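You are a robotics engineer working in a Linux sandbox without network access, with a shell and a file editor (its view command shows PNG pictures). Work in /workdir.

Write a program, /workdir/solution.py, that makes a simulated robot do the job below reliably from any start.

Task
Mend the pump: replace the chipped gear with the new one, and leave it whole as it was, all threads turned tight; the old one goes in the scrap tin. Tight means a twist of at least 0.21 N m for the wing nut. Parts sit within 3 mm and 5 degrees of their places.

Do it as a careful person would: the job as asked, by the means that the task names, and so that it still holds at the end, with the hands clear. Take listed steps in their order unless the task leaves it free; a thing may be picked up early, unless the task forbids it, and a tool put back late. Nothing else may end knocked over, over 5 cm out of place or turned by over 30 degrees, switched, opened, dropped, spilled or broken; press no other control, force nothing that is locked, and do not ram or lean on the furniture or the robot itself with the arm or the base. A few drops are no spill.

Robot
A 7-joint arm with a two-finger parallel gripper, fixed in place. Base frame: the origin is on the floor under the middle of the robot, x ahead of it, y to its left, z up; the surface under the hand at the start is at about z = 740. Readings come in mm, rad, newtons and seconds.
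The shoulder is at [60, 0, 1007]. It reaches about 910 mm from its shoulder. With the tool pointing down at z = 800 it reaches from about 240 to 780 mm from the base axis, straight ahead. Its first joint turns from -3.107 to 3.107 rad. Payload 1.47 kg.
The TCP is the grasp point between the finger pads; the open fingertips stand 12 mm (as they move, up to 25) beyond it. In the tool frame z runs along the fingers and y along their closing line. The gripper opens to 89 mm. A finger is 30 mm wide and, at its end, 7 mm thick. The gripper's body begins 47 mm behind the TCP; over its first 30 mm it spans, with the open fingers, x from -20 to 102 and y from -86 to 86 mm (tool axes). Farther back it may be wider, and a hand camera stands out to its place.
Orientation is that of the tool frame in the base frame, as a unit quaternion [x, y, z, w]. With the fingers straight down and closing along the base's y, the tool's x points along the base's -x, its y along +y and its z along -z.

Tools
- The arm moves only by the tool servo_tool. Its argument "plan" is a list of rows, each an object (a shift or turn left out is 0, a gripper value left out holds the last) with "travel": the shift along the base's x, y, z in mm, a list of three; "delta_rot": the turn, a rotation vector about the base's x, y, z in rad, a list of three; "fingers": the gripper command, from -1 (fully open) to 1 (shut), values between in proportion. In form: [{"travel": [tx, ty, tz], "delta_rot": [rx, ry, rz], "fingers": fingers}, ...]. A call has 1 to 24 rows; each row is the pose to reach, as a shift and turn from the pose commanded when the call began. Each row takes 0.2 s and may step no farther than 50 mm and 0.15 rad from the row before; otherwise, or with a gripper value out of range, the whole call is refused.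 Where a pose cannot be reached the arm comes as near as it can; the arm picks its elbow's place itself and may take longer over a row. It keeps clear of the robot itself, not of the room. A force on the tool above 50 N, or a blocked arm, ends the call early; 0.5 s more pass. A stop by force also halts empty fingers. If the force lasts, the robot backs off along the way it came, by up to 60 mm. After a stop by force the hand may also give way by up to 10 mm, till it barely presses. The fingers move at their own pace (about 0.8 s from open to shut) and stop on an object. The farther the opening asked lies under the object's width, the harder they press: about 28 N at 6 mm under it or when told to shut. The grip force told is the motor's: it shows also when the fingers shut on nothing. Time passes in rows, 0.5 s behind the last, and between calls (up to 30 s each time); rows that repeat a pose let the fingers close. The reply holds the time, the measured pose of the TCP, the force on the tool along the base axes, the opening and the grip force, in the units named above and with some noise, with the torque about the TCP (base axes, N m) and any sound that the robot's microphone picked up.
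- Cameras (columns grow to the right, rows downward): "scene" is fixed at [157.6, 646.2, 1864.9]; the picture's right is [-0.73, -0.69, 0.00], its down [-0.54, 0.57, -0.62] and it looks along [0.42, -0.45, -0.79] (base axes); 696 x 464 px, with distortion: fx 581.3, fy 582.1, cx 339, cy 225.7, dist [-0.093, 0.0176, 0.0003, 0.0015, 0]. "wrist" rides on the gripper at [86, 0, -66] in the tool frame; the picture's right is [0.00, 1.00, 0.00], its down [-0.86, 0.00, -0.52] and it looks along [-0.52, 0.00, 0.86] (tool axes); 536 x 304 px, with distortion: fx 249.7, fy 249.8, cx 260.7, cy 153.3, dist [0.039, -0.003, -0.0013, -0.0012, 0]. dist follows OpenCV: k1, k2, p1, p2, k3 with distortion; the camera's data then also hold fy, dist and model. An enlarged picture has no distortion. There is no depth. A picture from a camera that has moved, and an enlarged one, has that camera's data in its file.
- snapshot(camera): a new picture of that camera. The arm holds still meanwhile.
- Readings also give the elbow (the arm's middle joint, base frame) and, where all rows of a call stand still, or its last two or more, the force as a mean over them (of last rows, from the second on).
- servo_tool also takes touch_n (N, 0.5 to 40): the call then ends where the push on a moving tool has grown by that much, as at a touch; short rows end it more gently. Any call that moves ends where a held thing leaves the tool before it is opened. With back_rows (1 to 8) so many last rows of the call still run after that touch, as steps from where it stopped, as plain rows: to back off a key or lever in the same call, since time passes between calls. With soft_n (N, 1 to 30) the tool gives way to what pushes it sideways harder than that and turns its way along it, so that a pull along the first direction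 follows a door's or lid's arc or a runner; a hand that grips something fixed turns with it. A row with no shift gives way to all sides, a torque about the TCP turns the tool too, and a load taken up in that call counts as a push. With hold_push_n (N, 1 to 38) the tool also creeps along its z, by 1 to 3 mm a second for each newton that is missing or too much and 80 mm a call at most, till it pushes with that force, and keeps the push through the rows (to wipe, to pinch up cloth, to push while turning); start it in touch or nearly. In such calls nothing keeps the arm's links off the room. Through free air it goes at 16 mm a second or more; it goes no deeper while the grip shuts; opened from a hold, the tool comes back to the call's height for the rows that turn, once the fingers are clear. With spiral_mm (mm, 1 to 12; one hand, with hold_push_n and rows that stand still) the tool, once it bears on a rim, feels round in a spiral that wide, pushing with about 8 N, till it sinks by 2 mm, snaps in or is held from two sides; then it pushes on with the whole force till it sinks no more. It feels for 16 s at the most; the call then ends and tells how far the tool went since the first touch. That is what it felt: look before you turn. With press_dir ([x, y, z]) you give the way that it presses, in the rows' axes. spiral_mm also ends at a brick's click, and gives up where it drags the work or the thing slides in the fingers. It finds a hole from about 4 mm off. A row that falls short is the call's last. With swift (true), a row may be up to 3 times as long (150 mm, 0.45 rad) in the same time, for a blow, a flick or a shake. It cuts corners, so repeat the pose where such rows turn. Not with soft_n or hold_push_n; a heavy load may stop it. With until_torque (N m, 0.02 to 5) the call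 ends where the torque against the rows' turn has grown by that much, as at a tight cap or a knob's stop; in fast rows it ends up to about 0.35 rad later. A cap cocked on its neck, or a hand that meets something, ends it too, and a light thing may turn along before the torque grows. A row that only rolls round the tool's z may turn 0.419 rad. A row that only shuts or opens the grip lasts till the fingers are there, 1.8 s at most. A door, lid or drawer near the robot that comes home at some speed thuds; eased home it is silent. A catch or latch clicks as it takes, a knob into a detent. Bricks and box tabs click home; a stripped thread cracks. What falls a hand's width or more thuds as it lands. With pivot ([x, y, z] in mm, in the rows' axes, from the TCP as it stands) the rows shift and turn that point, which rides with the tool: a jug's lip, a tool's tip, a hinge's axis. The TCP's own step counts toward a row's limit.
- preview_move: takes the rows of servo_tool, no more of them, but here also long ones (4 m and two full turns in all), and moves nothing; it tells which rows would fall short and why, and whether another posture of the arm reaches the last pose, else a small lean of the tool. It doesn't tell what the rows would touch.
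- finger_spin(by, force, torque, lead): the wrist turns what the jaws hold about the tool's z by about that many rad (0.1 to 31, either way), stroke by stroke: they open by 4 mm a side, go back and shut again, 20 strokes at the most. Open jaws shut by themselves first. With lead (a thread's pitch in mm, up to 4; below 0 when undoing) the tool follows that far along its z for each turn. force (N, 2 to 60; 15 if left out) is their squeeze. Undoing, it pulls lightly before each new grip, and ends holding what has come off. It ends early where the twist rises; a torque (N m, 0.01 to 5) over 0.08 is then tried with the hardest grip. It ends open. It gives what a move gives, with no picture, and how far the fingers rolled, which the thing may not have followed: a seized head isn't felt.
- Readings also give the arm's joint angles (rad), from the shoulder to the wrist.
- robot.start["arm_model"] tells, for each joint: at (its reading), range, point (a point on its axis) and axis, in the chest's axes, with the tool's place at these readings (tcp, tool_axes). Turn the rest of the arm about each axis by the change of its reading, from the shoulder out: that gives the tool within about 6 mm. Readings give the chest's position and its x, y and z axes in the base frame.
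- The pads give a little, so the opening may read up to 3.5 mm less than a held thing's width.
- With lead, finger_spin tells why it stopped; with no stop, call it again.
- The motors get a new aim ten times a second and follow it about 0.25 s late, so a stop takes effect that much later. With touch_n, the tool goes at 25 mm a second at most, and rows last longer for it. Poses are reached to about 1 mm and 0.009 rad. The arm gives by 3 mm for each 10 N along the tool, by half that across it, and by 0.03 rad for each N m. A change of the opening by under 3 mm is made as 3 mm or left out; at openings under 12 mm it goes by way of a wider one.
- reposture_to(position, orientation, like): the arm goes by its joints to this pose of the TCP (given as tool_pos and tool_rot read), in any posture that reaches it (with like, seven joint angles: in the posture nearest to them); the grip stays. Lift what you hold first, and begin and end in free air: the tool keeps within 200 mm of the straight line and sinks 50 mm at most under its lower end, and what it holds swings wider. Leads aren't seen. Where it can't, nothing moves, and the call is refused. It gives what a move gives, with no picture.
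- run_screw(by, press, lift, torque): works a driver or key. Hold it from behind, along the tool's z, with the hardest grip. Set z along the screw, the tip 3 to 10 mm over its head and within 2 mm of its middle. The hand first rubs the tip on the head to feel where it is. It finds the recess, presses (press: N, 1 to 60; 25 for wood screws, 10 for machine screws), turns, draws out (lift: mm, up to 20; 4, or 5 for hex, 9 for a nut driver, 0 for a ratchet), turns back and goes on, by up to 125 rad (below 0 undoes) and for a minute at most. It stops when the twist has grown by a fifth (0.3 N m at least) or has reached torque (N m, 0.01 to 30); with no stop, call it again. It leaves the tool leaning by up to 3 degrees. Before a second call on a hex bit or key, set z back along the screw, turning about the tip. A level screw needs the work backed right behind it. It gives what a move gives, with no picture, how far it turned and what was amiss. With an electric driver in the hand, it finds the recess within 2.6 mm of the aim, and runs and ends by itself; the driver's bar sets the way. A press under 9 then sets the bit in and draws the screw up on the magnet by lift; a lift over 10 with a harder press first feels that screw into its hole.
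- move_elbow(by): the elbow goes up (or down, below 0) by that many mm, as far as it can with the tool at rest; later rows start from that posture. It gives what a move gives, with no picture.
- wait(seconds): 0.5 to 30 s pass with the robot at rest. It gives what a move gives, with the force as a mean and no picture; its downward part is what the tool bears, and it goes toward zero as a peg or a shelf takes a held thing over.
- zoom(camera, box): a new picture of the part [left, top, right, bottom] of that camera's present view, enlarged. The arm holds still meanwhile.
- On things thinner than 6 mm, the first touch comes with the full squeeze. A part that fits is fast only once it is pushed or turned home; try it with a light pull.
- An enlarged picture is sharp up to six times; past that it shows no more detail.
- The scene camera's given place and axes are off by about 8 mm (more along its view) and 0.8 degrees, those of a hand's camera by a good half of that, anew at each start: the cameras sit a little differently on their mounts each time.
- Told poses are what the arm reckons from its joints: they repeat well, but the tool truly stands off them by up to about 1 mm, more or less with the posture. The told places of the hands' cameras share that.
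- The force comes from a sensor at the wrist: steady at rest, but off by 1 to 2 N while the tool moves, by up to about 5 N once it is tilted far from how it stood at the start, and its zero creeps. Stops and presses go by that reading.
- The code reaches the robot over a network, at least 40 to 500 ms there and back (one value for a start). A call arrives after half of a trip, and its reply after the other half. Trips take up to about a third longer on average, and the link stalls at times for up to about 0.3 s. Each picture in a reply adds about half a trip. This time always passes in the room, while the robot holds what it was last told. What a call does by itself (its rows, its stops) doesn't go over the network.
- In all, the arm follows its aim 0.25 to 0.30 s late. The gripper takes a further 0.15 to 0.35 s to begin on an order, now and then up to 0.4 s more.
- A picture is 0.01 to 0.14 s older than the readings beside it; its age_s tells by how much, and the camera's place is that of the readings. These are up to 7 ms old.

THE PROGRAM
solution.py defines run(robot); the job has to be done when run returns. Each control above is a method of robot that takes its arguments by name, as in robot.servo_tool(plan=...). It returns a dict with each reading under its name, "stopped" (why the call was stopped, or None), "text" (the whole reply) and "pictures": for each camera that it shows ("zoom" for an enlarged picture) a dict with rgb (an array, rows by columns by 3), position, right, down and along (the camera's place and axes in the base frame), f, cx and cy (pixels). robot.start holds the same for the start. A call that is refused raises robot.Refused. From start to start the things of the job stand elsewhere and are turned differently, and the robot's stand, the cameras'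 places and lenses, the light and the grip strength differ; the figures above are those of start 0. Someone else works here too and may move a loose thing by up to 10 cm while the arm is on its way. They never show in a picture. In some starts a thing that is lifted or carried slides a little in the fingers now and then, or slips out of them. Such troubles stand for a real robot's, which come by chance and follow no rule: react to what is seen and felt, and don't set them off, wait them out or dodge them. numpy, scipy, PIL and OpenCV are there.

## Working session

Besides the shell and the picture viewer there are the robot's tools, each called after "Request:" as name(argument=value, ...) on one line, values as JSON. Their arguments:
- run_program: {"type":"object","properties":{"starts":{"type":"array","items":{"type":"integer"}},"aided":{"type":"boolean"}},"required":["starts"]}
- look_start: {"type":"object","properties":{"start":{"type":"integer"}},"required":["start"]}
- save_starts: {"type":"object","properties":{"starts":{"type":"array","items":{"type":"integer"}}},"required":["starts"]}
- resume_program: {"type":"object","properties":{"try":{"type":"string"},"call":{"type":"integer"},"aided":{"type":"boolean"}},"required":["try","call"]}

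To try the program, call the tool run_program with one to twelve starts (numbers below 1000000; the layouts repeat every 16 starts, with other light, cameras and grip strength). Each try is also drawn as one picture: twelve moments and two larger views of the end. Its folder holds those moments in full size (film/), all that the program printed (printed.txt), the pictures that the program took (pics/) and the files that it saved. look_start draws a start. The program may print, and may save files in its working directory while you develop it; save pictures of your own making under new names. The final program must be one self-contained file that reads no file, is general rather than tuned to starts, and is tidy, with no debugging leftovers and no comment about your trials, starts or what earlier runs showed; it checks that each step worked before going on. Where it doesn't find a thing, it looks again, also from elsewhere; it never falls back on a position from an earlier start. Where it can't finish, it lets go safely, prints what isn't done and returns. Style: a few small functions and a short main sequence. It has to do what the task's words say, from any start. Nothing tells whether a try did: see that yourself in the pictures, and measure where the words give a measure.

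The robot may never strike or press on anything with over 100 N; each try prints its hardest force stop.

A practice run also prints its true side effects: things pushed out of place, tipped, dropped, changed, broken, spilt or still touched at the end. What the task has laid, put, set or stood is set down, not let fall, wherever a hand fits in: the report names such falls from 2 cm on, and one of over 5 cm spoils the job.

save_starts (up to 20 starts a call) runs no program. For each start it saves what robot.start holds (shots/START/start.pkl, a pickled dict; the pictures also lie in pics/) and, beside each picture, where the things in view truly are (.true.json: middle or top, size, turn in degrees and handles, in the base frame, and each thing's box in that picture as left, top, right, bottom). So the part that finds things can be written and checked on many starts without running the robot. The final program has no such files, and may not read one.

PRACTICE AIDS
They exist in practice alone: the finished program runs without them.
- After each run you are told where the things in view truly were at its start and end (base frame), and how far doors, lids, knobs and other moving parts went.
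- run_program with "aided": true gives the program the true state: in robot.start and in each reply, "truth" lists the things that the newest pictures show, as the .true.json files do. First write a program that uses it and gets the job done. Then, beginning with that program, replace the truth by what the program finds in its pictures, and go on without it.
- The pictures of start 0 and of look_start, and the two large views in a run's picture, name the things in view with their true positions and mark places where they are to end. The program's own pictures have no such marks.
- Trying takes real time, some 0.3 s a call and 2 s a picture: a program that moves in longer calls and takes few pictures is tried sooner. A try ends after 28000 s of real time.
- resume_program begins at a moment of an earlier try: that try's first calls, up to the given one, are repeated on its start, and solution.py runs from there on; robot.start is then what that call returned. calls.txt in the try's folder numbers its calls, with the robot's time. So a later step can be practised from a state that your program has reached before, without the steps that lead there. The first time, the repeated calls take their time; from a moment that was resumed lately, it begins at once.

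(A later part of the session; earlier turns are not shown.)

Request:
run_program(starts=[118,122,123,124,125,126,127,128,129,130,131,132])

```text
start 118: the program ran to its end; ended at 1466 s after 669 calls; force stops 0; side effects: none; picture: runs/030_start118/film.png
truly, at the start (base frame, mm): new gear middle [584.0, -37.0, 774.0], turned 54.0 degrees; pump cover middle [685.0, 230.0, 804.0], turned -90.0 degrees; belt pulley middle [685.0, 248.0, 828.0], turned -90.0 degrees; wing nut middle [685.0, 282.0, 813.0], turned -90.0 degrees; wing nut middle [685.0, 178.0, 813.0], turned -90.0 degrees; yellow shaft cap middle [685.0, 248.0, 851.0], turned -90.0 degrees; tin top [790.0, -20.0, 756.0], turned -90.0 degrees; pump body middle [685.0, 230.0, 784.0], turned -90.0 degrees; pump parts board middle [725.0, 230.0, 751.0], turned -90.0 degrees
truly, at the end (base frame, mm): pump cover middle [692.0, 234.0, 804.0], turned -94.0 degrees; belt pulley middle [694.0, 252.0, 828.0], turned -167.0 degrees; wing nut middle [696.0, 285.0, 813.0], turned -133.0 degrees; wing nut middle [688.0, 182.0, 813.0], turned 49.0 degrees; yellow shaft cap middle [694.0, 251.0, 851.0], turned -95.0 degrees; chipped gear middle [775.0, -19.0, 778.0], turned -77.0 degrees; tin top [791.0, -19.0, 756.0], turned -90.0 degrees; pump body middle [692.0, 234.0, 784.0], turned -95.0 degrees; pump parts board middle [726.0, 231.0, 751.0], turned -90.0 degrees
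Setback: the wing nut slipped out of the fingers.
Setback: the arm stopped: stopped in row 5: the held thing left the tool; the commanded pose is now the measured one.
Setback: the arm stopped: stopped in row 5: the held thing left the tool; the commanded pose is now the measured one.
Setback: the arm stopped: stopped in row 8: the held thing left the tool; the commanded pose is now the measured one.
Setback: the new gear has moved.
Setback: the pulley slipped out of the fingers.
Setback: the pulley slipped out of the fingers.
Setback: the pulley has moved.
The pump is mended.

start 122: the program ran to its end; ended at 1053 s after 512 calls; force stops 0; side effects: none; picture: runs/030_start122/film.png
truly, at the start (base frame, mm): new gear middle [550.0, -71.0, 774.0], turned -21.0 degrees; pump cover middle [585.0, 180.0, 804.0], turned -90.0 degrees; belt pulley middle [585.0, 198.0, 828.0], turned -90.0 degrees; wing nut middle [585.0, 232.0, 813.0], turned -90.0 degrees; wing nut middle [585.0, 128.0, 813.0], turned -90.0 degrees; yellow shaft cap middle [585.0, 198.0, 851.0], turned -90.0 degrees; tin top [690.0, -70.0, 756.0], turned -90.0 degrees; pump body middle [585.0, 180.0, 784.0], turned -90.0 degrees; pump parts board middle [625.0, 180.0, 751.0], turned -90.0 degrees; scrap tin middle [690.0, -70.0, 767.0], turned -90.0 degrees
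truly, at the end (base frame, mm): pump cover middle [585.0, 181.0, 804.0], turned -91.0 degrees; belt pulley middle [585.0, 198.0, 828.0], turned 54.0 degrees; wing nut middle [585.0, 232.0, 813.0], turned -124.0 degrees; wing nut middle [584.0, 128.0, 813.0], turned 52.0 degrees; yellow shaft cap middle [584.0, 198.0, 851.0], turned -91.0 degrees; chipped gear middle [690.0, -70.0, 778.0], turned -72.0 degrees; tin top [690.0, -70.0, 756.0], turned -90.0 degrees; pump body middle [585.0, 180.0, 784.0], turned -90.0 degrees; pump parts board middle [625.0, 180.0, 751.0], turned -90.0 degrees; gear pump leaflet middle [895.0, 180.0, 873.0], turned -90.0 degrees
Setback: the pulley slipped out of the fingers.
Setback: the pulley slipped out of the fingers.
The pump is mended.

start 123: the program ran to its end; ended at 1098 s after 456 calls; force stops 0; side effects: none; picture: runs/030_start123/film.png
truly, at the start (base frame, mm): new gear middle [516.0, 150.0, 774.0], turned -112.0 degrees; pump cover middle [585.0, 280.0, 804.0], turned -90.0 degrees; belt pulley middle [585.0, 298.0, 828.0], turned -90.0 degrees; wing nut middle [585.0, 332.0, 813.0], turned -90.0 degrees; wing nut middle [585.0, 228.0, 813.0], turned -90.0 degrees; yellow shaft cap middle [585.0, 298.0, 851.0], turned -90.0 degrees; tin top [575.0, -1.0, 756.0], turned -1.0 degrees; scrap tin middle [575.0, -1.0, 767.0], turned -1.0 degrees; khaki work shorts middle [379.0, -444.0, 775.0], its own corners (two of the hem, then the upper outer ends) [[365.0, -492.0, 741.0], [486.0, -484.0, 741.0], [496.0, -376.0, 744.0], [347.0, -352.0, 743.0]], the middle of its top edge [451.0, -422.0, 741.0], 17% lying open
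truly, at the end (base frame, mm): pump cover middle [585.0, 281.0, 804.0], turned -90.0 degrees; belt pulley middle [585.0, 299.0, 828.0], turned -89.0 degrees; wing nut middle [585.0, 332.0, 813.0], turned -124.0 degrees; wing nut middle [584.0, 228.0, 813.0], turned 49.0 degrees; yellow shaft cap middle [585.0, 299.0, 851.0], turned -90.0 degrees; chipped gear middle [575.0, 1.0, 778.0], turned -72.0 degrees; tin top [575.0, 0.0, 756.0], turned -1.0 degrees; pump body middle [585.0, 280.0, 784.0], turned -90.0 degrees; pump parts board middle [625.0, 281.0, 751.0], turned -90.0 degrees; gear pump leaflet middle [898.0, 274.0, 873.0], turned -89.0 degrees
The pump is mended.

start 124: the program ran to its end; ended at 1104 s after 490 calls; force stops 0; side effects: none; picture: runs/030_start124/film.png
truly, at the start (base frame, mm): new gear middle [590.0, 76.0, 774.0], turned -158.0 degrees; pump cover middle [635.0, 330.0, 804.0], turned -90.0 degrees; belt pulley middle [635.0, 348.0, 828.0], turned -90.0 degrees; wing nut middle [635.0, 382.0, 813.0], turned -90.0 degrees; wing nut middle [635.0, 278.0, 813.0], turned -90.0 degrees; yellow shaft cap middle [635.0, 348.0, 851.0], turned -90.0 degrees; tin top [740.0, 80.0, 756.0], turned -90.0 degrees; pump body middle [635.0, 330.0, 784.0], turned -90.0 degrees; pump parts board middle [675.0, 330.0, 751.0], turned -90.0 degrees
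truly, at the end (base frame, mm): pump cover middle [635.0, 331.0, 804.0], turned -90.0 degrees; belt pulley middle [635.0, 349.0, 828.0], turned -88.0 degrees; wing nut middle [635.0, 382.0, 813.0], turned -122.0 degrees; wing nut middle [635.0, 278.0, 813.0], turned 50.0 degrees; yellow shaft cap middle [635.0, 349.0, 851.0], turned -104.0 degrees; chipped gear middle [740.0, 82.0, 778.0], turned -72.0 degrees; tin top [740.0, 80.0, 756.0], turned -90.0 degrees; pump body middle [635.0, 330.0, 784.0], turned -90.0 degrees; pump parts board middle [675.0, 330.0, 751.0], turned -90.0 degrees
Setback: the shaft cap has moved.
The pump is mended.

start 125: the program ran to its end; ended at 1129 s after 482 calls; force stops 0; side effects: none; picture: runs/030_start125/film.png
truly, at the start (base frame, mm): new gear middle [658.0, -43.0, 774.0], turned -100.0 degrees; pump cover middle [735.0, 130.0, 804.0], turned -90.0 degrees; belt pulley middle [735.0, 148.0, 828.0], turned -90.0 degrees; wing nut middle [735.0, 182.0, 813.0], turned -90.0 degrees; wing nut middle [735.0, 78.0, 813.0], turned -90.0 degrees; yellow shaft cap middle [735.0, 148.0, 851.0], turned -90.0 degrees; tin top [840.0, -120.0, 756.0], turned -90.0 degrees; pump body middle [735.0, 130.0, 784.0], turned -90.0 degrees
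truly, at the end (base frame, mm): pump cover middle [736.0, 130.0, 804.0], turned -90.0 degrees; belt pulley middle [737.0, 148.0, 828.0], turned -91.0 degrees; wing nut middle [736.0, 182.0, 813.0], turned -161.0 degrees; wing nut middle [736.0, 78.0, 813.0], turned 54.0 degrees; yellow shaft cap middle [737.0, 148.0, 851.0], turned -91.0 degrees; chipped gear middle [838.0, -119.0, 777.0], turned -10.0 degrees; tin top [841.0, -120.0, 756.0], turned -90.0 degrees; pump body middle [736.0, 130.0, 784.0], turned -90.0 degrees; pump parts board middle [776.0, 130.0, 751.0], turned -90.0 degrees
Setback: the wing nut has moved.
The pump is mended.

start 126: the program ran to its end; ended at 964 s after 477 calls; force stops 0; side effects: none; picture: runs/030_start126/film.png
truly, at the start (base frame, mm): new gear middle [452.0, -38.0, 761.0], turned 100.0 degrees; pump cover middle [585.0, 130.0, 804.0], turned -90.0 degrees; belt pulley middle [585.0, 148.0, 828.0], turned -90.0 degrees; wing nut middle [585.0, 182.0, 813.0], turned -90.0 degrees; wing nut middle [585.0, 78.0, 813.0], turned -90.0 degrees; yellow shaft cap middle [585.0, 148.0, 851.0], turned -90.0 degrees; tin top [690.0, -120.0, 756.0], turned -90.0 degrees; pump body middle [585.0, 130.0, 784.0], turned -90.0 degrees; pump parts board middle [625.0, 130.0, 751.0], turned -90.0 degrees; scrap tin middle [690.0, -120.0, 767.0], turned -90.0 degrees
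truly, at the end (base frame, mm): pump cover middle [583.0, 130.0, 804.0], turned -91.0 degrees; belt pulley middle [583.0, 148.0, 828.0], turned -91.0 degrees; wing nut middle [583.0, 181.0, 813.0], turned -127.0 degrees; wing nut middle [582.0, 77.0, 813.0], turned 47.0 degrees; yellow shaft cap middle [583.0, 148.0, 851.0], turned -89.0 degrees; chipped gear middle [690.0, -119.0, 778.0], turned -73.0 degrees; tin top [690.0, -120.0, 756.0], turned -90.0 degrees; pump body middle [583.0, 129.0, 784.0], turned -91.0 degrees; pump parts board middle [625.0, 130.0, 751.0], turned -90.0 degrees; gear pump leaflet middle [895.0, 130.0, 873.0], turned -90.0 degrees
The pump is mended.

start 127: the program ran to its end; ended at 1078 s after 513 calls; force stops 0; side effects: none; picture: runs/030_start127/film.png
truly, at the start (base frame, mm): new gear middle [531.0, 35.0, 773.0], turned -4.0 degrees; pump cover middle [585.0, 280.0, 804.0], turned -90.0 degrees; belt pulley middle [585.0, 298.0, 828.0], turned -90.0 degrees; wing nut middle [585.0, 332.0, 813.0], turned -90.0 degrees; wing nut middle [585.0, 228.0, 813.0], turned -90.0 degrees; yellow shaft cap middle [585.0, 298.0, 851.0], turned -90.0 degrees; tin top [690.0, 30.0, 756.0], turned -90.0 degrees; scrap tin middle [690.0, 30.0, 767.0], turned -90.0 degrees; khaki work shorts middle [379.0, -444.0, 775.0], its own corners (two of the hem, then the upper outer ends) [[365.0, -492.0, 741.0], [486.0, -484.0, 741.0], [496.0, -376.0, 744.0], [347.0, -352.0, 743.0]], the middle of its top edge [451.0, -422.0, 741.0], 17% lying open
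truly, at the end (base frame, mm): pump cover middle [585.0, 280.0, 804.0], turned -91.0 degrees; belt pulley middle [586.0, 298.0, 828.0], turned -90.0 degrees; wing nut middle [585.0, 332.0, 813.0], turned -127.0 degrees; wing nut middle [585.0, 228.0, 813.0], turned 51.0 degrees; yellow shaft cap middle [585.0, 298.0, 851.0], turned -144.0 degrees; chipped gear middle [690.0, 31.0, 778.0], turned -76.0 degrees; tin top [690.0, 30.0, 756.0], turned -90.0 degrees; pump body middle [585.0, 280.0, 784.0], turned -90.0 degrees; pump parts board middle [625.0, 280.0, 751.0], turned -90.0 degrees; gear pump leaflet middle [895.0, 280.0, 873.0], turned -90.0 degrees
Setback: the cap doesn't hold.
The pump is mended.

start 128: the program ran to its end; ended at 985 s after 462 calls; force stops 0; side effects: none; picture: runs/030_start128/film.png
truly, at the start (base frame, mm): new gear middle [545.0, -81.0, 774.0], turned -129.0 degrees; pump cover middle [585.0, 180.0, 804.0], turned -90.0 degrees; belt pulley middle [585.0, 198.0, 828.0], turned -90.0 degrees; wing nut middle [585.0, 232.0, 813.0], turned -90.0 degrees; wing nut middle [585.0, 128.0, 813.0], turned -90.0 degrees; yellow shaft cap middle [585.0, 198.0, 851.0], turned -90.0 degrees; tin top [690.0, -70.0, 756.0], turned -90.0 degrees; scrap tin middle [690.0, -70.0, 767.0], turned -90.0 degrees
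truly, at the end (base frame, mm): pump cover middle [584.0, 180.0, 804.0], turned -90.0 degrees; belt pulley middle [584.0, 198.0, 828.0], turned -90.0 degrees; wing nut middle [583.0, 232.0, 813.0], turned -124.0 degrees; wing nut middle [583.0, 128.0, 813.0], turned 49.0 degrees; yellow shaft cap middle [583.0, 198.0, 851.0], turned -91.0 degrees; chipped gear middle [689.0, -70.0, 778.0], turned -72.0 degrees; tin top [690.0, -70.0, 756.0], turned -90.0 degrees; pump body middle [583.0, 180.0, 784.0], turned -90.0 degrees; pump parts board middle [625.0, 180.0, 751.0], turned -90.0 degrees; gear pump leaflet middle [893.0, 167.0, 873.0], turned -90.0 degrees
The pump is mended.

start 129: the program ran to its end; ended at 1172 s after 477 calls; force stops 0; side effects: none; picture: runs/030_start129/film.png
truly, at the start (base frame, mm): new gear middle [553.0, 68.0, 773.0], turned 121.0 degrees; pump cover middle [635.0, 230.0, 804.0], turned -90.0 degrees; belt pulley middle [635.0, 248.0, 828.0], turned -90.0 degrees; wing nut middle [635.0, 282.0, 813.0], turned -90.0 degrees; wing nut middle [635.0, 178.0, 813.0], turned -90.0 degrees; yellow shaft cap middle [635.0, 248.0, 851.0], turned -90.0 degrees; tin top [740.0, -20.0, 756.0], turned -90.0 degrees
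truly, at the end (base frame, mm): pump cover middle [635.0, 230.0, 804.0], turned -90.0 degrees; belt pulley middle [636.0, 248.0, 828.0], turned -89.0 degrees; wing nut middle [635.0, 282.0, 813.0], turned 52.0 degrees; wing nut middle [635.0, 178.0, 813.0], turned 51.0 degrees; yellow shaft cap middle [636.0, 248.0, 851.0], turned -90.0 degrees; chipped gear middle [740.0, -20.0, 778.0], turned -72.0 degrees; tin top [740.0, -20.0, 756.0], turned -90.0 degrees; pump body middle [635.0, 230.0, 784.0], turned -90.0 degrees; pump parts board middle [675.0, 230.0, 751.0], turned -90.0 degrees; gear pump leaflet middle [948.0, 263.0, 873.0], turned -89.0 degrees
The pump is mended.

start 130: the program ran to its end; ended at 1170 s after 499 calls; force stops 0; side effects: none; picture: runs/030_start130/film.png
truly, at the start (base frame, mm): new gear middle [559.0, 151.0, 774.0], turned 44.0 degrees; pump cover middle [585.0, 280.0, 804.0], turned -90.0 degrees; belt pulley middle [585.0, 298.0, 828.0], turned -90.0 degrees; wing nut middle [585.0, 332.0, 813.0], turned -90.0 degrees; wing nut middle [585.0, 228.0, 813.0], turned -90.0 degrees; yellow shaft cap middle [585.0, 298.0, 851.0], turned -90.0 degrees; tin top [645.0, 37.0, 756.0], turned 86.0 degrees; pump body middle [585.0, 280.0, 784.0], turned -90.0 degrees; pump parts board middle [625.0, 280.0, 751.0], turned -90.0 degrees
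truly, at the end (base frame, mm): pump cover middle [585.0, 280.0, 804.0], turned -90.0 degrees; belt pulley middle [585.0, 298.0, 828.0], turned -90.0 degrees; wing nut middle [585.0, 332.0, 813.0], turned -122.0 degrees; wing nut middle [584.0, 228.0, 813.0], turned 15.0 degrees; yellow shaft cap middle [585.0, 298.0, 851.0], turned -91.0 degrees; chipped gear middle [645.0, 38.0, 778.0], turned -73.0 degrees; tin top [645.0, 37.0, 756.0], turned 86.0 degrees; pump body middle [585.0, 280.0, 784.0], turned -90.0 degrees; pump parts board middle [625.0, 280.0, 751.0], turned -90.0 degrees; gear pump leaflet middle [895.0, 276.0, 873.0], turned -90.0 degrees; scrap tin middle [645.0, 37.0, 767.0], turned 86.0 degrees
Setback: the wing nut has moved.
The pump is mended.

start 131: the program ran to its end; ended at 1075 s after 477 calls; force stops 0; side effects: none; picture: runs/030_start131/film.png
truly, at the start (base frame, mm): new gear middle [493.0, -83.0, 774.0], turned -66.0 degrees; pump cover middle [585.0, 180.0, 804.0], turned -90.0 degrees; belt pulley middle [585.0, 198.0, 828.0], turned -90.0 degrees; wing nut middle [585.0, 232.0, 813.0], turned -90.0 degrees; wing nut middle [585.0, 128.0, 813.0], turned -90.0 degrees; yellow shaft cap middle [585.0, 198.0, 851.0], turned -90.0 degrees; tin top [690.0, -70.0, 756.0], turned -90.0 degrees; pump body middle [585.0, 180.0, 784.0], turned -90.0 degrees; pump parts board middle [625.0, 180.0, 751.0], turned -90.0 degrees
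truly, at the end (base frame, mm): pump cover middle [585.0, 181.0, 804.0], turned -90.0 degrees; belt pulley middle [585.0, 199.0, 828.0], turned -91.0 degrees; wing nut middle [585.0, 232.0, 813.0], turned -126.0 degrees; wing nut middle [585.0, 128.0, 813.0], turned 49.0 degrees; yellow shaft cap middle [585.0, 198.0, 851.0], turned -89.0 degrees; chipped gear middle [691.0, -69.0, 778.0], turned -73.0 degrees; tin top [690.0, -70.0, 756.0], turned -90.0 degrees; pump body middle [585.0, 180.0, 784.0], turned -90.0 degrees; pump parts board middle [625.0, 180.0, 751.0], turned -90.0 degrees; gear pump leaflet middle [895.0, 180.0, 873.0], turned -90.0 degrees
The pump is mended.

start 132: the program ran to its end; ended at 962 s after 461 calls; force stops 0; side effects: none; picture: runs/030_start132/film.png
truly, at the start (base frame, mm): new gear middle [517.0, -2.0, 774.0], turned -36.0 degrees; pump cover middle [585.0, 280.0, 804.0], turned -90.0 degrees; belt pulley middle [585.0, 298.0, 828.0], turned -90.0 degrees; wing nut middle [585.0, 332.0, 813.0], turned -90.0 degrees; wing nut middle [585.0, 228.0, 813.0], turned -90.0 degrees; yellow shaft cap middle [585.0, 298.0, 851.0], turned -90.0 degrees; tin top [690.0, 30.0, 756.0], turned -90.0 degrees; scrap tin middle [690.0, 30.0, 767.0], turned -90.0 degrees
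truly, at the end (base frame, mm): pump cover middle [584.0, 280.0, 804.0], turned -90.0 degrees; belt pulley middle [584.0, 298.0, 828.0], turned -90.0 degrees; wing nut middle [584.0, 332.0, 813.0], turned -123.0 degrees; wing nut middle [584.0, 228.0, 813.0], turned 53.0 degrees; yellow shaft cap middle [584.0, 298.0, 851.0], turned -91.0 degrees; chipped gear middle [690.0, 31.0, 778.0], turned -72.0 degrees; tin top [690.0, 30.0, 756.0], turned -90.0 degrees; pump body middle [584.0, 280.0, 784.0], turned -90.0 degrees; pump parts board middle [625.0, 280.0, 751.0], turned -90.0 degrees; gear pump leaflet middle [900.0, 280.0, 873.0], turned -90.0 degrees
The pump is mended.
```

```bash
cd /workdir; for s in 125 130; do echo == $s; awk '/===== put_on wing nut/,/===== put_on pulley/' runs/030_start$s/log.txt | grep -v -E "zoom|REFINE|RECOG|OFF" | cut -c1-200 | sed 's/ j .*//' ; done | head -170
```

```text
== 125
===== put_on wing nut
#297   682.5; p: [735.2, 129.7, 906.2]; F: [0.1, 0.3, 0.3]; T: [-0.03, 0.02, 0.02]; gap: 88.4; gf: 0.0 yaw -6 lean 0
    PUMP pump at [735.2 129.7 783.2] yaw 89.9 tilt 0.0 [-3.5  6.6  8.4] gear -18.1
#299   688.4; p: [696.6, -56.3, 909.5]; F: [0.2, 0.2, 0.2]; T: [-0.04, 0.04, 0.02]; gap: 88.4; gf: 0.1 yaw -182 lean 0
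#300   691.6; p: [677.7, -149.5, 910.9]; F: [0.4, 0.1, -0.1]; T: [-0.03, 0.07, 0.0]; gap: 88.4; gf: 0.1 yaw -270 lean 0
    GRIP proper w 3.2 tip [ 0.  0. 12.] line [-0. -1.  0.] lean 0 0.0s
#302   694.9; p: [677.4, -149.3, 857.2]; F: [0.2, 0.2, 0.5]; T: [-0.05, 0.05, 0.0]; gap: 18.9; gf: 0.0 yaw -270 lean 0
#303   696.7; p: [678.3, -149.0, 823.7]; F: [0.3, 0.1, -0.1]; T: [-0.01, 0.06, 0.01]; gap: 18.9; gf: 0.1 yaw -270 lean 0
#305   699.3; p: [677.4, -149.4, 812.6]; F: [0.3, 0.0, 0.1]; T: [-0.01, 0.05, 0.01]; gap: 18.9; gf: 0.1 yaw -270 lean 0
#306  {'touch_n': 5} 701.3; p: [677.6, -149.3, 788.2]; F: [0.4, 0.4, 0.3]; T: [-0.05, 0.06, 0.02]; gap: 18.9; gf: 0.1 yaw -270 lean 0
#307   702.8; p: [677.6, -149.3, 788.4]; F: [0.2, 0.0, 0.4]; T: [-0.01, 0.03, 0.01]; gap: 3.3; gf: 25.5 yaw -270 lean 0
#308  {'touch_n': 12} 704.0; p: [677.4, -149.1, 796.6]; F: [0.2, 0.1, 0.1]; T: [-0.01, 0.04, 0.01]; gap: 3.3; gf: 26.1 yaw -270 lean 0
#309   705.3; p: [677.5, -149.5, 821.2]; F: [0.2, 0.2, 0.0]; T: [-0.04, 0.03, 0.0]; gap: 3.3; gf: 25.0 yaw -270 lean 0
    INHAND [ 0.2 -0.1 36.9] pitch 0.0 wing nut at [ 677.6 -149.7  793.3] yaw -91.0 tilt 0.2
#311   708.6; p: [734.7, 78.3, 902.4]; F: [0.2, 0.0, 0.1]; T: [0.0, 0.04, 0.01]; gap: 3.3; gf: 25.2 yaw -270 lean 0
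    INHAND [ 0.5 -0.2 35.6] pitch 0.0 wing nut at [735.1  77.8 875.8] yaw -89.8 tilt 0.3
#313   710.2; p: [734.9, 78.2, 896.0]; F: [0.2, 0.2, 0.2]; T: [-0.04, 0.04, 0.01]; gap: 3.3; gf: 25.2 yaw -270 lean 0
#314  {'touch_n': 4} 713.9; p: [734.7, 77.6, 846.2]; F: [0.1, -0.1, 1.0]; T: [-0.04, 0.02, 0.0]; gap: 3.3; gf: 26.2; stopped in row 14: touch; online yaw -270 lean 0
#315  {'touch_n': 4} 715.2; p: [734.7, 77.6, 846.2]; F: [0.2, -0.2, 0.7]; T: [-0.03, 0.05, 0.0]; gap: 3.3; gf: 25.7; stopped in row 2: touch; online yaw -270 lean 0
#316   719.6; p: [734.7, 77.1, 846.1]; F: [-0.2, 0.2, 0.0]; T: [-0.04, 0.08, -0.02]; gap: 3.3; gf: 25.8 yaw -90 lean 0
#317  {'until_torque': 0.15} 722.1; p: [734.6, 79.1, 845.8]; F: [-1.4, 2.1, 0.0]; T: [0.05, 0.05, 0.01]; gap: 3.3; gf: 25.4 yaw -257 lean 0
#318   723.4; p: [734.6, 79.0, 845.8]; F: [0.2, 2.8, -3.6]; T: [0.02, 0.03, 0.03]; gap: 3.3; gf: 25.4 yaw -257 lean 0
#319   724.4; p: [734.6, 79.0, 845.8]; F: [-2.3, 2.6, 0.4]; T: [0.01, 0.08, 0.03]; gap: 3.3; gf: 24.8 yaw -257 lean 0
#320   729.3; p: [735.2, 76.9, 844.9]; F: [-0.4, -0.1, 0.4]; T: [-0.05, 0.04, -0.01]; gap: 3.3; gf: 25.1 yaw -437 lean 0
#321  {'until_torque': 0.15} 731.8; p: [734.5, 79.5, 844.3]; F: [-0.7, 2.7, 0.4]; T: [0.02, 0.05, 0.03]; gap: 3.3; gf: 25.2 yaw -257 lean 0
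#322   736.7; p: [734.9, 77.3, 844.8]; F: [0.4, 0.3, 0.1]; T: [-0.05, 0.06, 0.02]; gap: 3.3; gf: 25.6 yaw -437 lean 0
#323  {'until_torque': 0.15} 739.2; p: [734.5, 78.8, 844.2]; F: [-1.8, 2.5, 0.2]; T: [0.11, 0.06, 0.04]; gap: 3.3; gf: 25.2 yaw -257 lean 0
#324   743.8; p: [734.9, 77.0, 843.9]; F: [0.7, 0.2, 0.4]; T: [-0.04, -0.03, 0.01]; gap: 3.3; gf: 25.7 yaw -437 lean 0
#325  {'until_torque': 0.15} 746.3; p: [734.7, 79.3, 843.4]; F: [-0.5, 2.3, 0.3]; T: [0.27, 0.13, 0.03]; gap: 3.3; gf: 25.5 yaw -257 lean 0
#326   751.0; p: [735.0, 77.4, 843.8]; F: [-0.1, -0.1, 0.3]; T: [-0.01, 0.07, 0.01]; gap: 3.3; gf: 25.1 yaw -437 lean 0
#327  {'until_torque': 0.15} 753.5; p: [734.5, 78.7, 843.0]; F: [-1.4, 2.3, 0.4]; T: [0.01, 0.04, 0.02]; gap: 3.3; gf: 25.4 yaw 103 lean 0
#328   758.6; p: [734.9, 77.7, 843.3]; F: [-1.0, -0.4, 0.4]; T: [0.01, 0.05, 0.01]; gap: 3.3; gf: 26.1 yaw -437 lean 0
#329  {'until_torque': 0.15} 761.0; p: [734.6, 78.8, 842.7]; F: [-2.3, 2.5, 0.9]; T: [0.08, 0.15, 0.03]; gap: 3.3; gf: 25.5 yaw 103 lean 0
#330   765.9; p: [735.0, 77.4, 842.8]; F: [0.3, 0.1, 0.3]; T: [-0.02, 0.05, -0.01]; gap: 3.3; gf: 25.6 yaw -437 lean 0
#331  {'until_torque': 0.15} 768.4; p: [734.7, 78.7, 842.2]; F: [-0.7, 2.7, 0.1]; T: [0.06, 0.09, 0.04]; gap: 3.3; gf: 25.8 yaw 103 lean 0
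#332   773.1; p: [734.9, 77.0, 842.1]; F: [-0.4, -0.2, 0.3]; T: [0.0, 0.03, 0.04]; gap: 3.3; gf: 25.4 yaw -77 lean 0
#333  {'until_torque': 0.15} 775.6; p: [734.5, 79.1, 841.6]; F: [-1.6, 2.5, 0.2]; T: [0.11, 0.08, 0.03]; gap: 3.3; gf: 25.8 yaw 103 lean 0
#334   779.9; p: [735.1, 77.0, 841.6]; F: [0.0, -0.1, 0.2]; T: [0.01, 0.06, 0.0]; gap: 3.3; gf: 25.4 yaw -437 lean 0
#335  {'until_torque': 0.15} 782.4; p: [734.5, 78.9, 841.1]; F: [-1.6, 2.3, 0.3]; T: [0.17, 0.14, 0.04]; gap: 3.3; gf: 24.5 yaw 103 lean 0
#336   786.6; p: [734.9, 77.3, 841.3]; F: [0.8, 0.1, 0.3]; T: [-0.02, 0.04, -0.01]; gap: 3.3; gf: 25.4 yaw -77 lean 0
#337  {'until_torque': 0.15} 790.7; p: [734.6, 78.7, 840.5]; F: [-1.3, 2.8, 0.2]; T: [-0.03, 0.06, 0.04]; gap: 3.3; gf: 25.7 yaw 103 lean 0
#338   795.1; p: [734.9, 76.6, 841.4]; F: [-0.9, -0.5, 0.3]; T: [0.07, 0.06, -0.02]; gap: 3.3; gf: 25.3 yaw -437 lean 0
#339  {'until_torque': 0.15} 799.2; p: [734.5, 79.1, 841.0]; F: [-2.3, 2.5, 0.2]; T: [-0.12, 0.02, 0.03]; gap: 3.3; gf: 24.7 yaw -257 lean 0
#340   804.1; p: [734.9, 77.2, 841.1]; F: [0.9, 0.5, 0.3]; T: [-0.04, 0.01, 0.04]; gap: 3.3; gf: 24.8 yaw -437 lean 0
#341  {'until_torque': 0.15} 808.2; p: [734.4, 78.3, 840.3]; F: [0.2, 2.2, 0.2]; T: [-0.02, 0.01, 0.03]; gap: 3.3; gf: 25.0 yaw 103 lean 0
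#342   813.0; p: [735.0, 77.3, 840.9]; F: [-0.2, -0.2, 0.5]; T: [-0.03, 0.04, -0.02]; gap: 3.3; gf: 25.4 yaw -437 lean 0
#343  {'until_torque': 0.15} 814.6; p: [734.7, 77.3, 840.9]; F: [-1.1, -0.6, 0.4]; T: [0.09, -0.01, -0.12]; gap: 3.3; gf: 25.3; stopped in row 3: the torque grew by the amount asked; the commanded pos
#344   815.9; p: [734.7, 77.3, 840.9]; F: [0.1, 0.0, 0.4]; T: [-0.04, 0.06, 0.14]; gap: 3.3; gf: 25.3 yaw -103 lean 0
#345   817.1; p: [734.6, 77.3, 840.9]; F: [0.0, -0.1, 0.0]; T: [-0.06, 0.05, 0.16]; gap: 3.3; gf: 25.4 yaw -106 lean 0
#346   818.4; p: [734.6, 77.3, 840.9]; F: [-0.6, -0.3, 0.7]; T: [0.06, 0.04, 0.15]; gap: 3.3; gf: 25.3 yaw -109 lean 0
#347   819.7; p: [734.6, 77.3, 840.9]; F: [0.9, 0.5, 0.1]; T: [0.05, 0.02, 0.22]; gap: 3.3; gf: 25.5 yaw -112 lean 0
#348   820.9; p: [734.5, 77.3, 840.9]; F: [1.0, 0.6, 0.4]; T: [-0.07, 0.04, 0.25]; gap: 3.3; gf: 25.5 yaw -115 lean 0
#349   822.2; p: [734.5, 77.3, 840.9]; F: [-0.4, -0.2, 0.3]; T: [0.07, 0.02, 0.24]; gap: 3.7; gf: 25.2 yaw -118 lean 0
#350   823.5; p: [734.3, 77.1, 840.5]; F: [0.9, 0.5, 0.3]; T: [-0.2, 0.1, 0.29]; gap: 3.7; gf: 25.2 yaw -120 lean 0
#351   824.7; p: [734.3, 77.1, 840.5]; F: [0.5, 0.2, 0.3]; T: [-0.17, 0.16, 0.31]; gap: 3.7; gf: 25.6 yaw -123 lean 0
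#352   826.0; p: [734.3, 77.2, 840.5]; F: [-1.0, -0.8, 1.1]; T: [0.17, -0.01, 0.32]; gap: 3.7; gf: 26.0 yaw -126 lean 0
#353   828.0; p: [734.5, 77.8, 876.4]; F: [0.1, 0.0, 0.3]; T: [-0.02, 0.02, 0.01]; gap: 20.0; gf: 0.1 yaw -127 lean 0
#354   833.8; p: [734.7, 130.0, 906.4]; F: [0.5, 0.2, 0.1]; T: [-0.04, 0.09, 0.01]; gap: 88.8; gf: 0.0 yaw -6 lean 0
    PUMP pump at [735.4 129.6 783.2] yaw 89.8 tilt 0.0 [-3.5  6.6  8.4] gear -18.1
#356   839.7; p: [735.3, 94.8, 943.3]; F: [0.6, 0.0, 0.4]; T: [0.0, 0.09, 0.01]; gap: 88.8; gf: 0.1 yaw -182 lean 0
#357   842.9; p: [735.8, 77.9, 961.9]; F: [0.5, 0.3, 0.1]; T: [-0.05, 0.09, 0.01]; gap: 88.8; gf: 0.1 yaw -270 lean 0
===== put_on wing nut
#359   849.0; p: [735.5, 111.9, 925.1]; F: [0.4, 0.1, 0.3]; T: [-0.03, 0.06, 0.01]; gap: 88.8; gf: 0.2 yaw -94 lean 0
#360   852.3; p: [735.5, 129.7, 906.6]; F: [0.4, 0.4, 0.1]; T: [-0.07, 0.06, 0.01]; gap: 88.8; gf: 0.1 yaw -6 lean 0
    PUMP pump at [735.4 129.4 783.2] yaw 89.8 tilt 0.0 [-3.5  6.6  8.4] gear -18.1
#362   856.2; p: [577.2, 262.4, 899.2]; F: [0.3, 0.0, 0.3]; T: [0.0, 0.07, 0.02]; gap: 88.8; gf: 0.0 yaw -90 lean 0
    GRIP proper w 3.2 tip [ 0.  0. 11.] line [ 0. -1.  0.] lean 0 0.0s
#364   859.9; p: [577.7, 260.9, 845.2]; F: [0.2, 0.1, 0.1]; T: [-0.02, 0.05, 0.01]; gap: 19.2; gf: 0.0 yaw -90 lean 0
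#365   861.2; p: [577.6, 260.5, 810.5]; F: [0.4, 0.0, 0.4]; T: [-0.01, 0.07, 0.01]; gap: 19.2; gf: 0.0 yaw -90 lean 0
!! Setback: the wing nut has moved.
#367   864.8; p: [577.9, 260.8, 850.6]; F: [0.3, 0.4, 0.1]; T: [-0.06, 0.05, 0.01]; gap: 35.1; gf: 0.1 yaw -90 lean 0
#368   868.4; p: [735.7, 128.9, 906.5]; F: [0.4, 0.2, 0.2]; T: [-0.04, 0.07, 0.01]; gap: 88.8; gf: 0.0 yaw -51 lean 0
    PUMP pump at [734.9 129.5 783.2] yaw 89.5 tilt 0.0 [-3.5  6.6  8.4] gear -18.1
#370   872.5; p: [577.3, 261.0, 898.9]; F: [0.2, 0.2, 0.0]; T: [-0.03, 0.03, 0.01]; gap: 88.8; gf: 0.0 yaw -141 lean 0
#372   879.0; p: [508.5, 249.4, 1007.1]; F: [0.4, 0.1, -0.1]; T: [-0.04, 0.07, 0.0]; gap: 88.8; gf: 0.1 yaw 10 lean 0
#375   885.6; p: [502.0, 278.9, 897.1]; F: [0.3, 0.1, 0.2]; T: [-0.02, 0.06, 0.0]; gap: 88.8; gf: 0.0 yaw -142 lean 0
    GRIP proper w 3.2 tip [ 0.  0. 11.] line [ 0. -1.  0.] lean 0 0.0s
#377   890.9; p: [502.3, 279.0, 844.9]; F: [0.3, 0.4, -0.1]; T: [-0.05, 0.05, 0.01]; gap: 19.2; gf: 0.1 yaw -104 lean 0
#378   892.1; p: [502.2, 279.1, 809.4]; F: [0.5, 0.2, 0.1]; T: [-0.03, 0.07, 0.0]; gap: 19.2; gf: 0.0 yaw -104 lean 0
#380   894.9; p: [501.7, 278.6, 800.1]; F: [0.4, 0.2, 0.3]; T: [-0.04, 0.07, 0.01]; gap: 19.2; gf: 0.1 yaw -104 lean 0
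#381  {'touch_n': 5} 896.9; p: [501.6, 278.5, 775.2]; F: [0.4, 0.2, 0.5]; T: [-0.02, 0.07, 0.02]; gap: 19.2; gf: 0.1 yaw -104 lean 0
#382   898.5; p: [501.7, 278.5, 775.4]; F: [0.3, 0.2, 0.5]; T: [-0.03, 0.06, 0.02]; gap: 3.3; gf: 25.4 yaw -104 lean 0
#383  {'touch_n': 12} 899.8; p: [502.1, 278.2, 784.0]; F: [0.3, 0.2, -0.1]; T: [-0.03, 0.05, 0.01]; gap: 3.3; gf: 25.5 yaw -104 lean 0
#384   900.9; p: [502.1, 278.5, 808.7]; F: [0.8, 0.3, 0.1]; T: [-0.08, 0.13, 0.01]; gap: 3.3; gf: 25.2 yaw -104 lean 0
    INHAND [ 0.1  0.4 36.4] pitch 0.0 wing nut at [502.5 278.5 781.3] yaw 74.2 tilt 0.1
#386   905.3; p: [734.2, 182.4, 903.3]; F: [0.3, 0.2, -0.1]; T: [-0.03, 0.05, 0.01]; gap: 3.3; gf: 25.0 yaw -124 lean 0
    INHAND [ 0.8  1.1 35.8] pitch 0.0 wing nut at [735.6 182.5 876.5] yaw 58.6 tilt 0.3
#388   907.1; p: [733.9, 182.3, 897.0]; F: [0.3, 0.4, 0.0]; T: [-0.07, 0.05, 0.01]; gap: 3.3; gf: 25.3 yaw -129 lean 0
#389  {'touch_n': 4} 911.0; p: [734.4, 181.5, 845.3]; F: [0.3, 0.4, 0.3]; T: [-0.03, 0.03, 0.0]; gap: 3.3; gf: 24.9; stopped in row 15: touch; online yaw -129 lean 0
#390  {'touch_n': 4} 912.5; p: [734.4, 181.5, 845.3]; F: [0.2, 0.1, 0.4]; T: [0.0, 0.01, 0.0]; gap: 3.3; gf: 25.1; stopped in row 3: touch; online yaw -129 lean 0
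#391  {'until_torque': 0.15} 914.8; p: [734.4, 182.6, 844.8]; F: [2.0, 1.3, -0.2]; T: [-0.03, 0.04, 0.04]; gap: 3.3; gf: 25.4 yaw -248 lean 0
#392   916.0; p: [734.4, 182.6, 844.8]; F: [4.7, 2.3, -4.6]; T: [-0.03, -0.07, 0.04]; gap: 3.3; gf: 25.1 yaw -248 lean 0
#393   917.1; p: [734.4, 182.6, 844.8]; F: [2.8, 1.7, -0.9]; T: [-0.03, 0.02, 0.04]; gap: 3.3; gf: 25.7 yaw -248 lean 0
#394   921.9; p: [735.1, 181.3, 845.4]; F: [-2.0, -0.6, 0.1]; T: [-0.07, 0.11, 0.03]; gap: 3.3; gf: 25.1 yaw -428 lean 0
#395  {'until_torque': 0.15} 924.4; p: [734.6, 182.6, 844.9]; F: [-3.2, 0.4, 1.2]; T: [0.12, 0.22, 0.04]; gap: 3.3; gf: 25.7 yaw -248 lean 0
#396   928.9; p: [735.4, 181.0, 844.8]; F: [-1.9, -1.0, 1.0]; T: [-0.06, 0.11, 0.01]; gap: 3.3; gf: 26.1 yaw -428 lean 0
#397  {'until_torque': 0.15} 931.4; p: [734.5, 182.9, 844.2]; F: [-2.0, 1.5, 0.0]; T: [0.09, 0.19, 0.01]; gap: 3.3; gf: 25.7 yaw -248 lean 0
#398   935.9; p: [735.3, 181.7, 844.1]; F: [-0.2, 0.0, 0.1]; T: [-0.05, 0.1, 0.02]; gap: 3.3; gf: 25.4 yaw -428 lean 0
#399  {'until_torque': 0.15} 938.5; p: [735.0, 182.3, 843.6]; F: [-1.7, 1.6, 0.0]; T: [0.04, 0.18, 0.04]; gap: 3.3; gf: 25.6 yaw -248 lean 0
#400   943.2; p: [735.3, 181.0, 843.3]; F: [-2.0, -0.7, 0.0]; T: [-0.06, 0.07, 0.03]; gap: 3.3; gf: 26.1 yaw -428 lean 0
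#401  {'until_torque': 0.15} 945.7; p: [734.7, 182.7, 842.9]; F: [-2.3, 0.0, 0.2]; T: [0.16, 0.18, 0.03]; gap: 3.3; gf: 25.7 yaw -248 lean 0
#402   950.4; p: [735.5, 180.6, 843.6]; F: [-2.5, -1.2, 0.7]; T: [-0.04, 0.08, 0.02]; gap: 3.3; gf: 25.1 yaw -428 lean 0
#403  {'until_torque': 0.15} 952.9; p: [734.7, 182.9, 843.0]; F: [-2.6, 0.9, 0.6]; T: [0.15, 0.16, 0.03]; gap: 3.3; gf: 25.3 yaw -248 lean 0
#404   957.5; p: [735.5, 181.2, 843.3]; F: [-1.1, -0.4, 0.0]; T: [-0.03, 0.08, 0.03]; gap: 3.3; gf: 25.2 yaw -428 lean 0
#405  {'until_torque': 0.15} 959.9; p: [735.1, 182.6, 842.7]; F: [-3.1, 0.6, 0.6]; T: [0.12, 0.18, 0.04]; gap: 3.3; gf: 25.1 yaw -248 lean 0
#406   964.5; p: [735.4, 181.3, 842.0]; F: [-2.1, -0.6, 0.0]; T: [-0.05, 0.05, 0.04]; gap: 3.3; gf: 25.4 yaw -428 lean 0
#407  {'until_torque': 0.15} 967.0; p: [734.7, 182.7, 841.6]; F: [-1.3, 1.4, 0.1]; T: [0.07, 0.11, 0.02]; gap: 3.3; gf: 25.7 yaw -248 lean 0
#408   971.7; p: [735.5, 181.3, 841.7]; F: [-2.1, -0.7, 0.6]; T: [-0.05, 0.12, 0.04]; gap: 3.3; gf: 25.8 yaw -428 lean 0
#409  {'until_torque': 0.15} 974.2; p: [735.0, 182.4, 841.2]; F: [-1.5, 1.4, 0.0]; T: [0.1, 0.2, 0.04]; gap: 3.3; gf: 25.8 yaw -248 lean 0
#410   978.8; p: [735.6, 181.9, 841.3]; F: [-2.0, -0.4, 0.8]; T: [-0.07, 0.12, 0.02]; gap: 3.3; gf: 25.4 yaw -428 lean 0
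#411  {'until_torque': 0.15} 982.9; p: [735.5, 182.0, 840.8]; F: [-1.8, 1.7, 0.0]; T: [-0.02, 0.05, 0.02]; gap: 3.3; gf: 25.3 yaw -248 lean 0
#412   988.2; p: [735.6, 181.9, 841.3]; F: [-2.0, 0.7, 0.3]; T: [-0.08, 0.1, -0.01]; gap: 3.3; gf: 25.3 yaw -428 lean 0
#413  {'until_torque': 0.15} 992.3; p: [735.6, 182.0, 840.8]; F: [-4.7, 1.0, 1.2]; T: [-0.08, 0.08, 0.03]; gap: 3.3; gf: 25.9 yaw -248 lean 0
#414   997.6; p: [736.0, 180.7, 840.6]; F: [-1.7, -0.4, 0.1]; T: [-0.07, 0.14, 0.01]; gap: 3.3; gf: 25.4 yaw -428 lean 0
#415  {'until_torque': 0.15} 1001.7; p: [735.0, 183.0, 840.2]; F: [-4.9, 1.5, 0.1]; T: [-0.1, 0.09, 0.04]; gap: 3.3; gf: 25.5 yaw -248 lean 0
#416   1006.6; p: [735.8, 180.9, 840.7]; F: [-2.4, -0.7, 0.5]; T: [-0.02, 0.11, 0.04]; gap: 3.3; gf: 25.0 yaw -428 lean 0
#417  {'until_torque': 0.15} 1009.1; p: [734.8, 181.2, 840.4]; F: [0.4, 0.3, -0.2]; T: [-0.1, 0.12, -0.09]; gap: 3.3; gf: 25.3; stopped in row 8: the torque grew by the amount asked; the commanded pos
#418   1010.4; p: [734.8, 181.3, 840.4]; F: [0.4, 0.1, -0.1]; T: [-0.02, 0.08, 0.18]; gap: 3.3; gf: 26.3 yaw -147 lean 0
#419   1011.6; p: [734.8, 181.3, 840.4]; F: [1.2, 0.2, 0.2]; T: [-0.01, 0.07, 0.23]; gap: 3.3; gf: 25.4 yaw -150 lean 0
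#420   1012.9; p: [734.7, 181.4, 840.4]; F: [0.5, 0.1, 0.0]; T: [-0.06, 0.18, 0.23]; gap: 3.7; gf: 25.0 yaw -153 lean 0
#421   1014.1; p: [734.7, 181.4, 840.4]; F: [0.3, 0.4, 0.3]; T: [0.06, -0.08, 0.3]; gap: 3.7; gf: 25.8 yaw -156 lean 0
#422   1015.4; p: [734.7, 181.4, 840.4]; F: [-1.1, -0.1, 1.1]; T: [0.02, -0.01, 0.31]; gap: 3.7; gf: 25.5 yaw -159 lean 0
#423   1016.7; p: [734.7, 181.5, 840.4]; F: [-1.3, -0.7, 1.4]; T: [0.01, -0.01, 0.35]; gap: 3.7; gf: 24.9 yaw -161 lean 0
#424   1019.0; p: [734.9, 181.5, 876.7]; F: [0.6, 0.3, -0.2]; T: [-0.05, 0.11, 0.0]; gap: 20.0; gf: 0.2 yaw -162 lean 0
#425   1024.2; p: [735.4, 130.1, 906.4]; F: [0.4, 0.2, -0.1]; T: [-0.04, 0.07, 0.02]; gap: 88.8; gf: 0.1 yaw -52 lean 0
    PUMP pump at [735.2 129.6 783.2] yaw 89.5 tilt 0.0 [-3.5  6.6  8.4] gear -18.1
#427   1028.7; p: [721.2, 177.8, 962.2]; F: [0.5, 0.6, -0.1]; T: [-0.09, 0.07, 0.02]; gap: 88.8; gf: 0.1 yaw -142 lean 0
===== put_on pulley
== 130
===== put_on wing nut
#304   694.3; p: [584.3, 280.2, 906.6]; F: [0.4, 0.3, 0.0]; T: [-0.05, 0.07, 0.0]; gap: 88.4; gf: 0.1 yaw -0 lean 0
    PUMP pump at [584.1 279.5 783.6] yaw 89.8 tilt 0.0 [ 2.8  0.1 -6.7] gear -18.0
#306   700.4; p: [528.0, 96.1, 908.6]; F: [0.1, 0.2, -0.2]; T: [-0.03, 0.04, 0.01]; gap: 88.4; gf: 0.2 yaw 177 lean 0
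#307   703.6; p: [501.4, 8.7, 910.2]; F: [0.4, 0.4, 0.2]; T: [-0.07, 0.06, 0.0]; gap: 88.4; gf: 0.1 yaw -270 lean 0
    GRIP proper w 3.2 tip [-0.  0. 12.] line [-0. -1.  0.] lean 0 0.0s
#309   706.8; p: [501.0, 8.3, 856.0]; F: [0.4, 0.4, 0.0]; T: [-0.06, 0.07, 0.0]; gap: 18.9; gf: 0.0 yaw -270 lean 0
#310   707.9; p: [501.6, 8.9, 821.5]; F: [0.5, 0.1, 0.4]; T: [-0.02, 0.06, -0.01]; gap: 18.9; gf: 0.0 yaw -270 lean 0
!! Setback: the wing nut has moved.
#312   711.2; p: [502.0, 8.8, 861.3]; F: [0.6, 0.2, 0.4]; T: [-0.03, 0.09, -0.01]; gap: 34.8; gf: 0.2 yaw -270 lean 0
#313   717.0; p: [569.9, 231.8, 904.6]; F: [0.4, 0.0, 0.6]; T: [0.01, 0.07, -0.01]; gap: 34.8; gf: 0.0 yaw -90 lean 0
#314   720.2; p: [584.4, 279.5, 906.9]; F: [0.2, 0.3, 0.3]; T: [-0.05, 0.04, 0.0]; gap: 88.4; gf: 0.0 yaw -52 lean 0
    PUMP pump at [583.6 279.6 783.6] yaw 89.6 tilt 0.0 [ 2.8  0.1 -6.7] gear -18.0
#316   726.7; p: [528.5, 96.3, 908.5]; F: [0.3, 0.4, 0.0]; T: [-0.06, 0.06, -0.01]; gap: 88.4; gf: 0.0 yaw 125 lean 0
#317   730.0; p: [501.5, 9.2, 909.6]; F: [0.5, 0.4, 0.0]; T: [-0.06, 0.09, 0.0]; gap: 88.4; gf: 0.2 yaw -322 lean 0
#319   736.9; p: [461.6, 20.2, 967.7]; F: [0.3, 0.3, 0.1]; T: [-0.05, 0.04, -0.01]; gap: 88.4; gf: 0.0 yaw -501 lean 0
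#320   741.2; p: [434.3, 27.8, 1007.6]; F: [0.1, 0.3, -0.2]; T: [-0.04, 0.03, 0.0]; gap: 88.4; gf: 0.2 yaw -16 lean 0
#323   748.6; p: [478.2, 60.7, 948.9]; F: [0.2, 0.4, 0.2]; T: [-0.05, 0.02, 0.0]; gap: 88.4; gf: 0.1 yaw 164 lean 0
#324   752.9; p: [508.2, 83.2, 908.7]; F: [0.3, 0.4, -0.4]; T: [-0.06, 0.05, -0.01]; gap: 88.4; gf: 0.0 yaw -322 lean 0
    GRIP proper w 3.2 tip [ 0.  0. 12.] line [-0.  1.  0.] lean 0 0.0s
#326   758.5; p: [508.0, 82.6, 857.0]; F: [0.5, 0.4, 0.1]; T: [-0.07, 0.08, 0.0]; gap: 19.6; gf: 0.0 yaw -268 lean 0
#327   759.6; p: [508.3, 82.6, 822.6]; F: [-0.1, 0.5, -0.2]; T: [-0.07, -0.02, -0.01]; gap: 19.6; gf: 0.0 yaw -268 lean 0
#329   762.3; p: [509.2, 82.8, 811.9]; F: [0.3, 0.5, 0.3]; T: [-0.07, 0.06, 0.0]; gap: 19.6; gf: 0.2 yaw -268 lean 0
#330  {'touch_n': 5} 764.3; p: [509.2, 82.8, 788.2]; F: [0.1, 0.2, 0.2]; T: [-0.03, 0.02, -0.01]; gap: 19.6; gf: 0.1 yaw -268 lean 0
#331   766.0; p: [509.2, 82.8, 788.3]; F: [0.3, 0.1, 0.3]; T: [-0.02, 0.04, -0.01]; gap: 3.2; gf: 25.5 yaw -268 lean 0
#332  {'touch_n': 12} 767.2; p: [509.0, 82.5, 796.3]; F: [0.3, 0.4, 0.1]; T: [-0.06, 0.03, -0.01]; gap: 3.2; gf: 25.4 yaw -268 lean 0
#333   768.3; p: [508.8, 82.9, 821.2]; F: [0.2, 0.3, -0.1]; T: [-0.03, 0.03, 0.0]; gap: 3.2; gf: 25.1 yaw -268 lean 0
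    INHAND [-0.2  0.  36.4] pitch 0.0 wing nut at [508.7  83.1 793.8] yaw 92.5 tilt 0.1
#335   771.4; p: [583.9, 227.6, 902.2]; F: [0.3, 0.3, -0.4]; T: [-0.04, 0.06, 0.0]; gap: 3.2; gf: 24.7 yaw -307 lean 0
    INHAND [-0.4 -0.2 37.4] pitch 0.0 wing nut at [584.2 227.8 873.8] yaw 52.0 tilt 0.1
#337   773.0; p: [583.0, 227.1, 898.1]; F: [0.1, 0.2, 0.1]; T: [-0.04, 0.01, -0.01]; gap: 3.2; gf: 25.0 yaw -305 lean 0
#338  {'touch_n': 4} 776.9; p: [583.9, 227.5, 846.0]; F: [0.8, 0.2, 0.9]; T: [0.02, 0.01, 0.0]; gap: 3.2; gf: 25.0; stopped in row 15: touch; online yaw -305 lean 0
#339  {'touch_n': 4} 778.3; p: [583.9, 227.5, 846.0]; F: [0.6, 0.4, 0.5]; T: [-0.01, -0.03, 0.01]; gap: 3.2; gf: 25.6; stopped in row 3: touch; online yaw -305 lean 0
#340   783.0; p: [584.3, 227.9, 846.2]; F: [-0.1, 0.5, 0.0]; T: [-0.01, 0.07, 0.02]; gap: 3.2; gf: 25.8 yaw -485 lean 0
#341  {'until_torque': 0.15} 785.1; p: [584.2, 227.2, 845.9]; F: [0.2, -0.1, 0.1]; T: [-0.06, 0.04, 0.0]; gap: 3.2; gf: 25.6 yaw -240 lean 0
#342   786.3; p: [584.1, 227.2, 845.9]; F: [2.6, 1.3, -5.1]; T: [-0.07, -0.06, -0.01]; gap: 3.2; gf: 25.1 yaw -240 lean 0
#343   787.4; p: [584.1, 227.2, 845.9]; F: [0.2, 0.1, 0.0]; T: [-0.07, 0.04, -0.01]; gap: 3.2; gf: 25.5 yaw -240 lean 0
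#344   792.1; p: [584.0, 227.4, 845.6]; F: [-0.1, -0.1, 0.3]; T: [-0.03, 0.02, -0.01]; gap: 3.2; gf: 25.2 yaw -60 lean 0
#345  {'until_torque': 0.15} 794.7; p: [583.9, 227.9, 845.3]; F: [-0.6, 0.0, -0.3]; T: [-0.02, 0.04, 0.03]; gap: 3.2; gf: 25.7 yaw 120 lean 0
#346   799.5; p: [583.9, 228.0, 845.8]; F: [-1.4, -0.5, 0.3]; T: [-0.09, 0.09, -0.01]; gap: 3.2; gf: 25.7 yaw -60 lean 0
```

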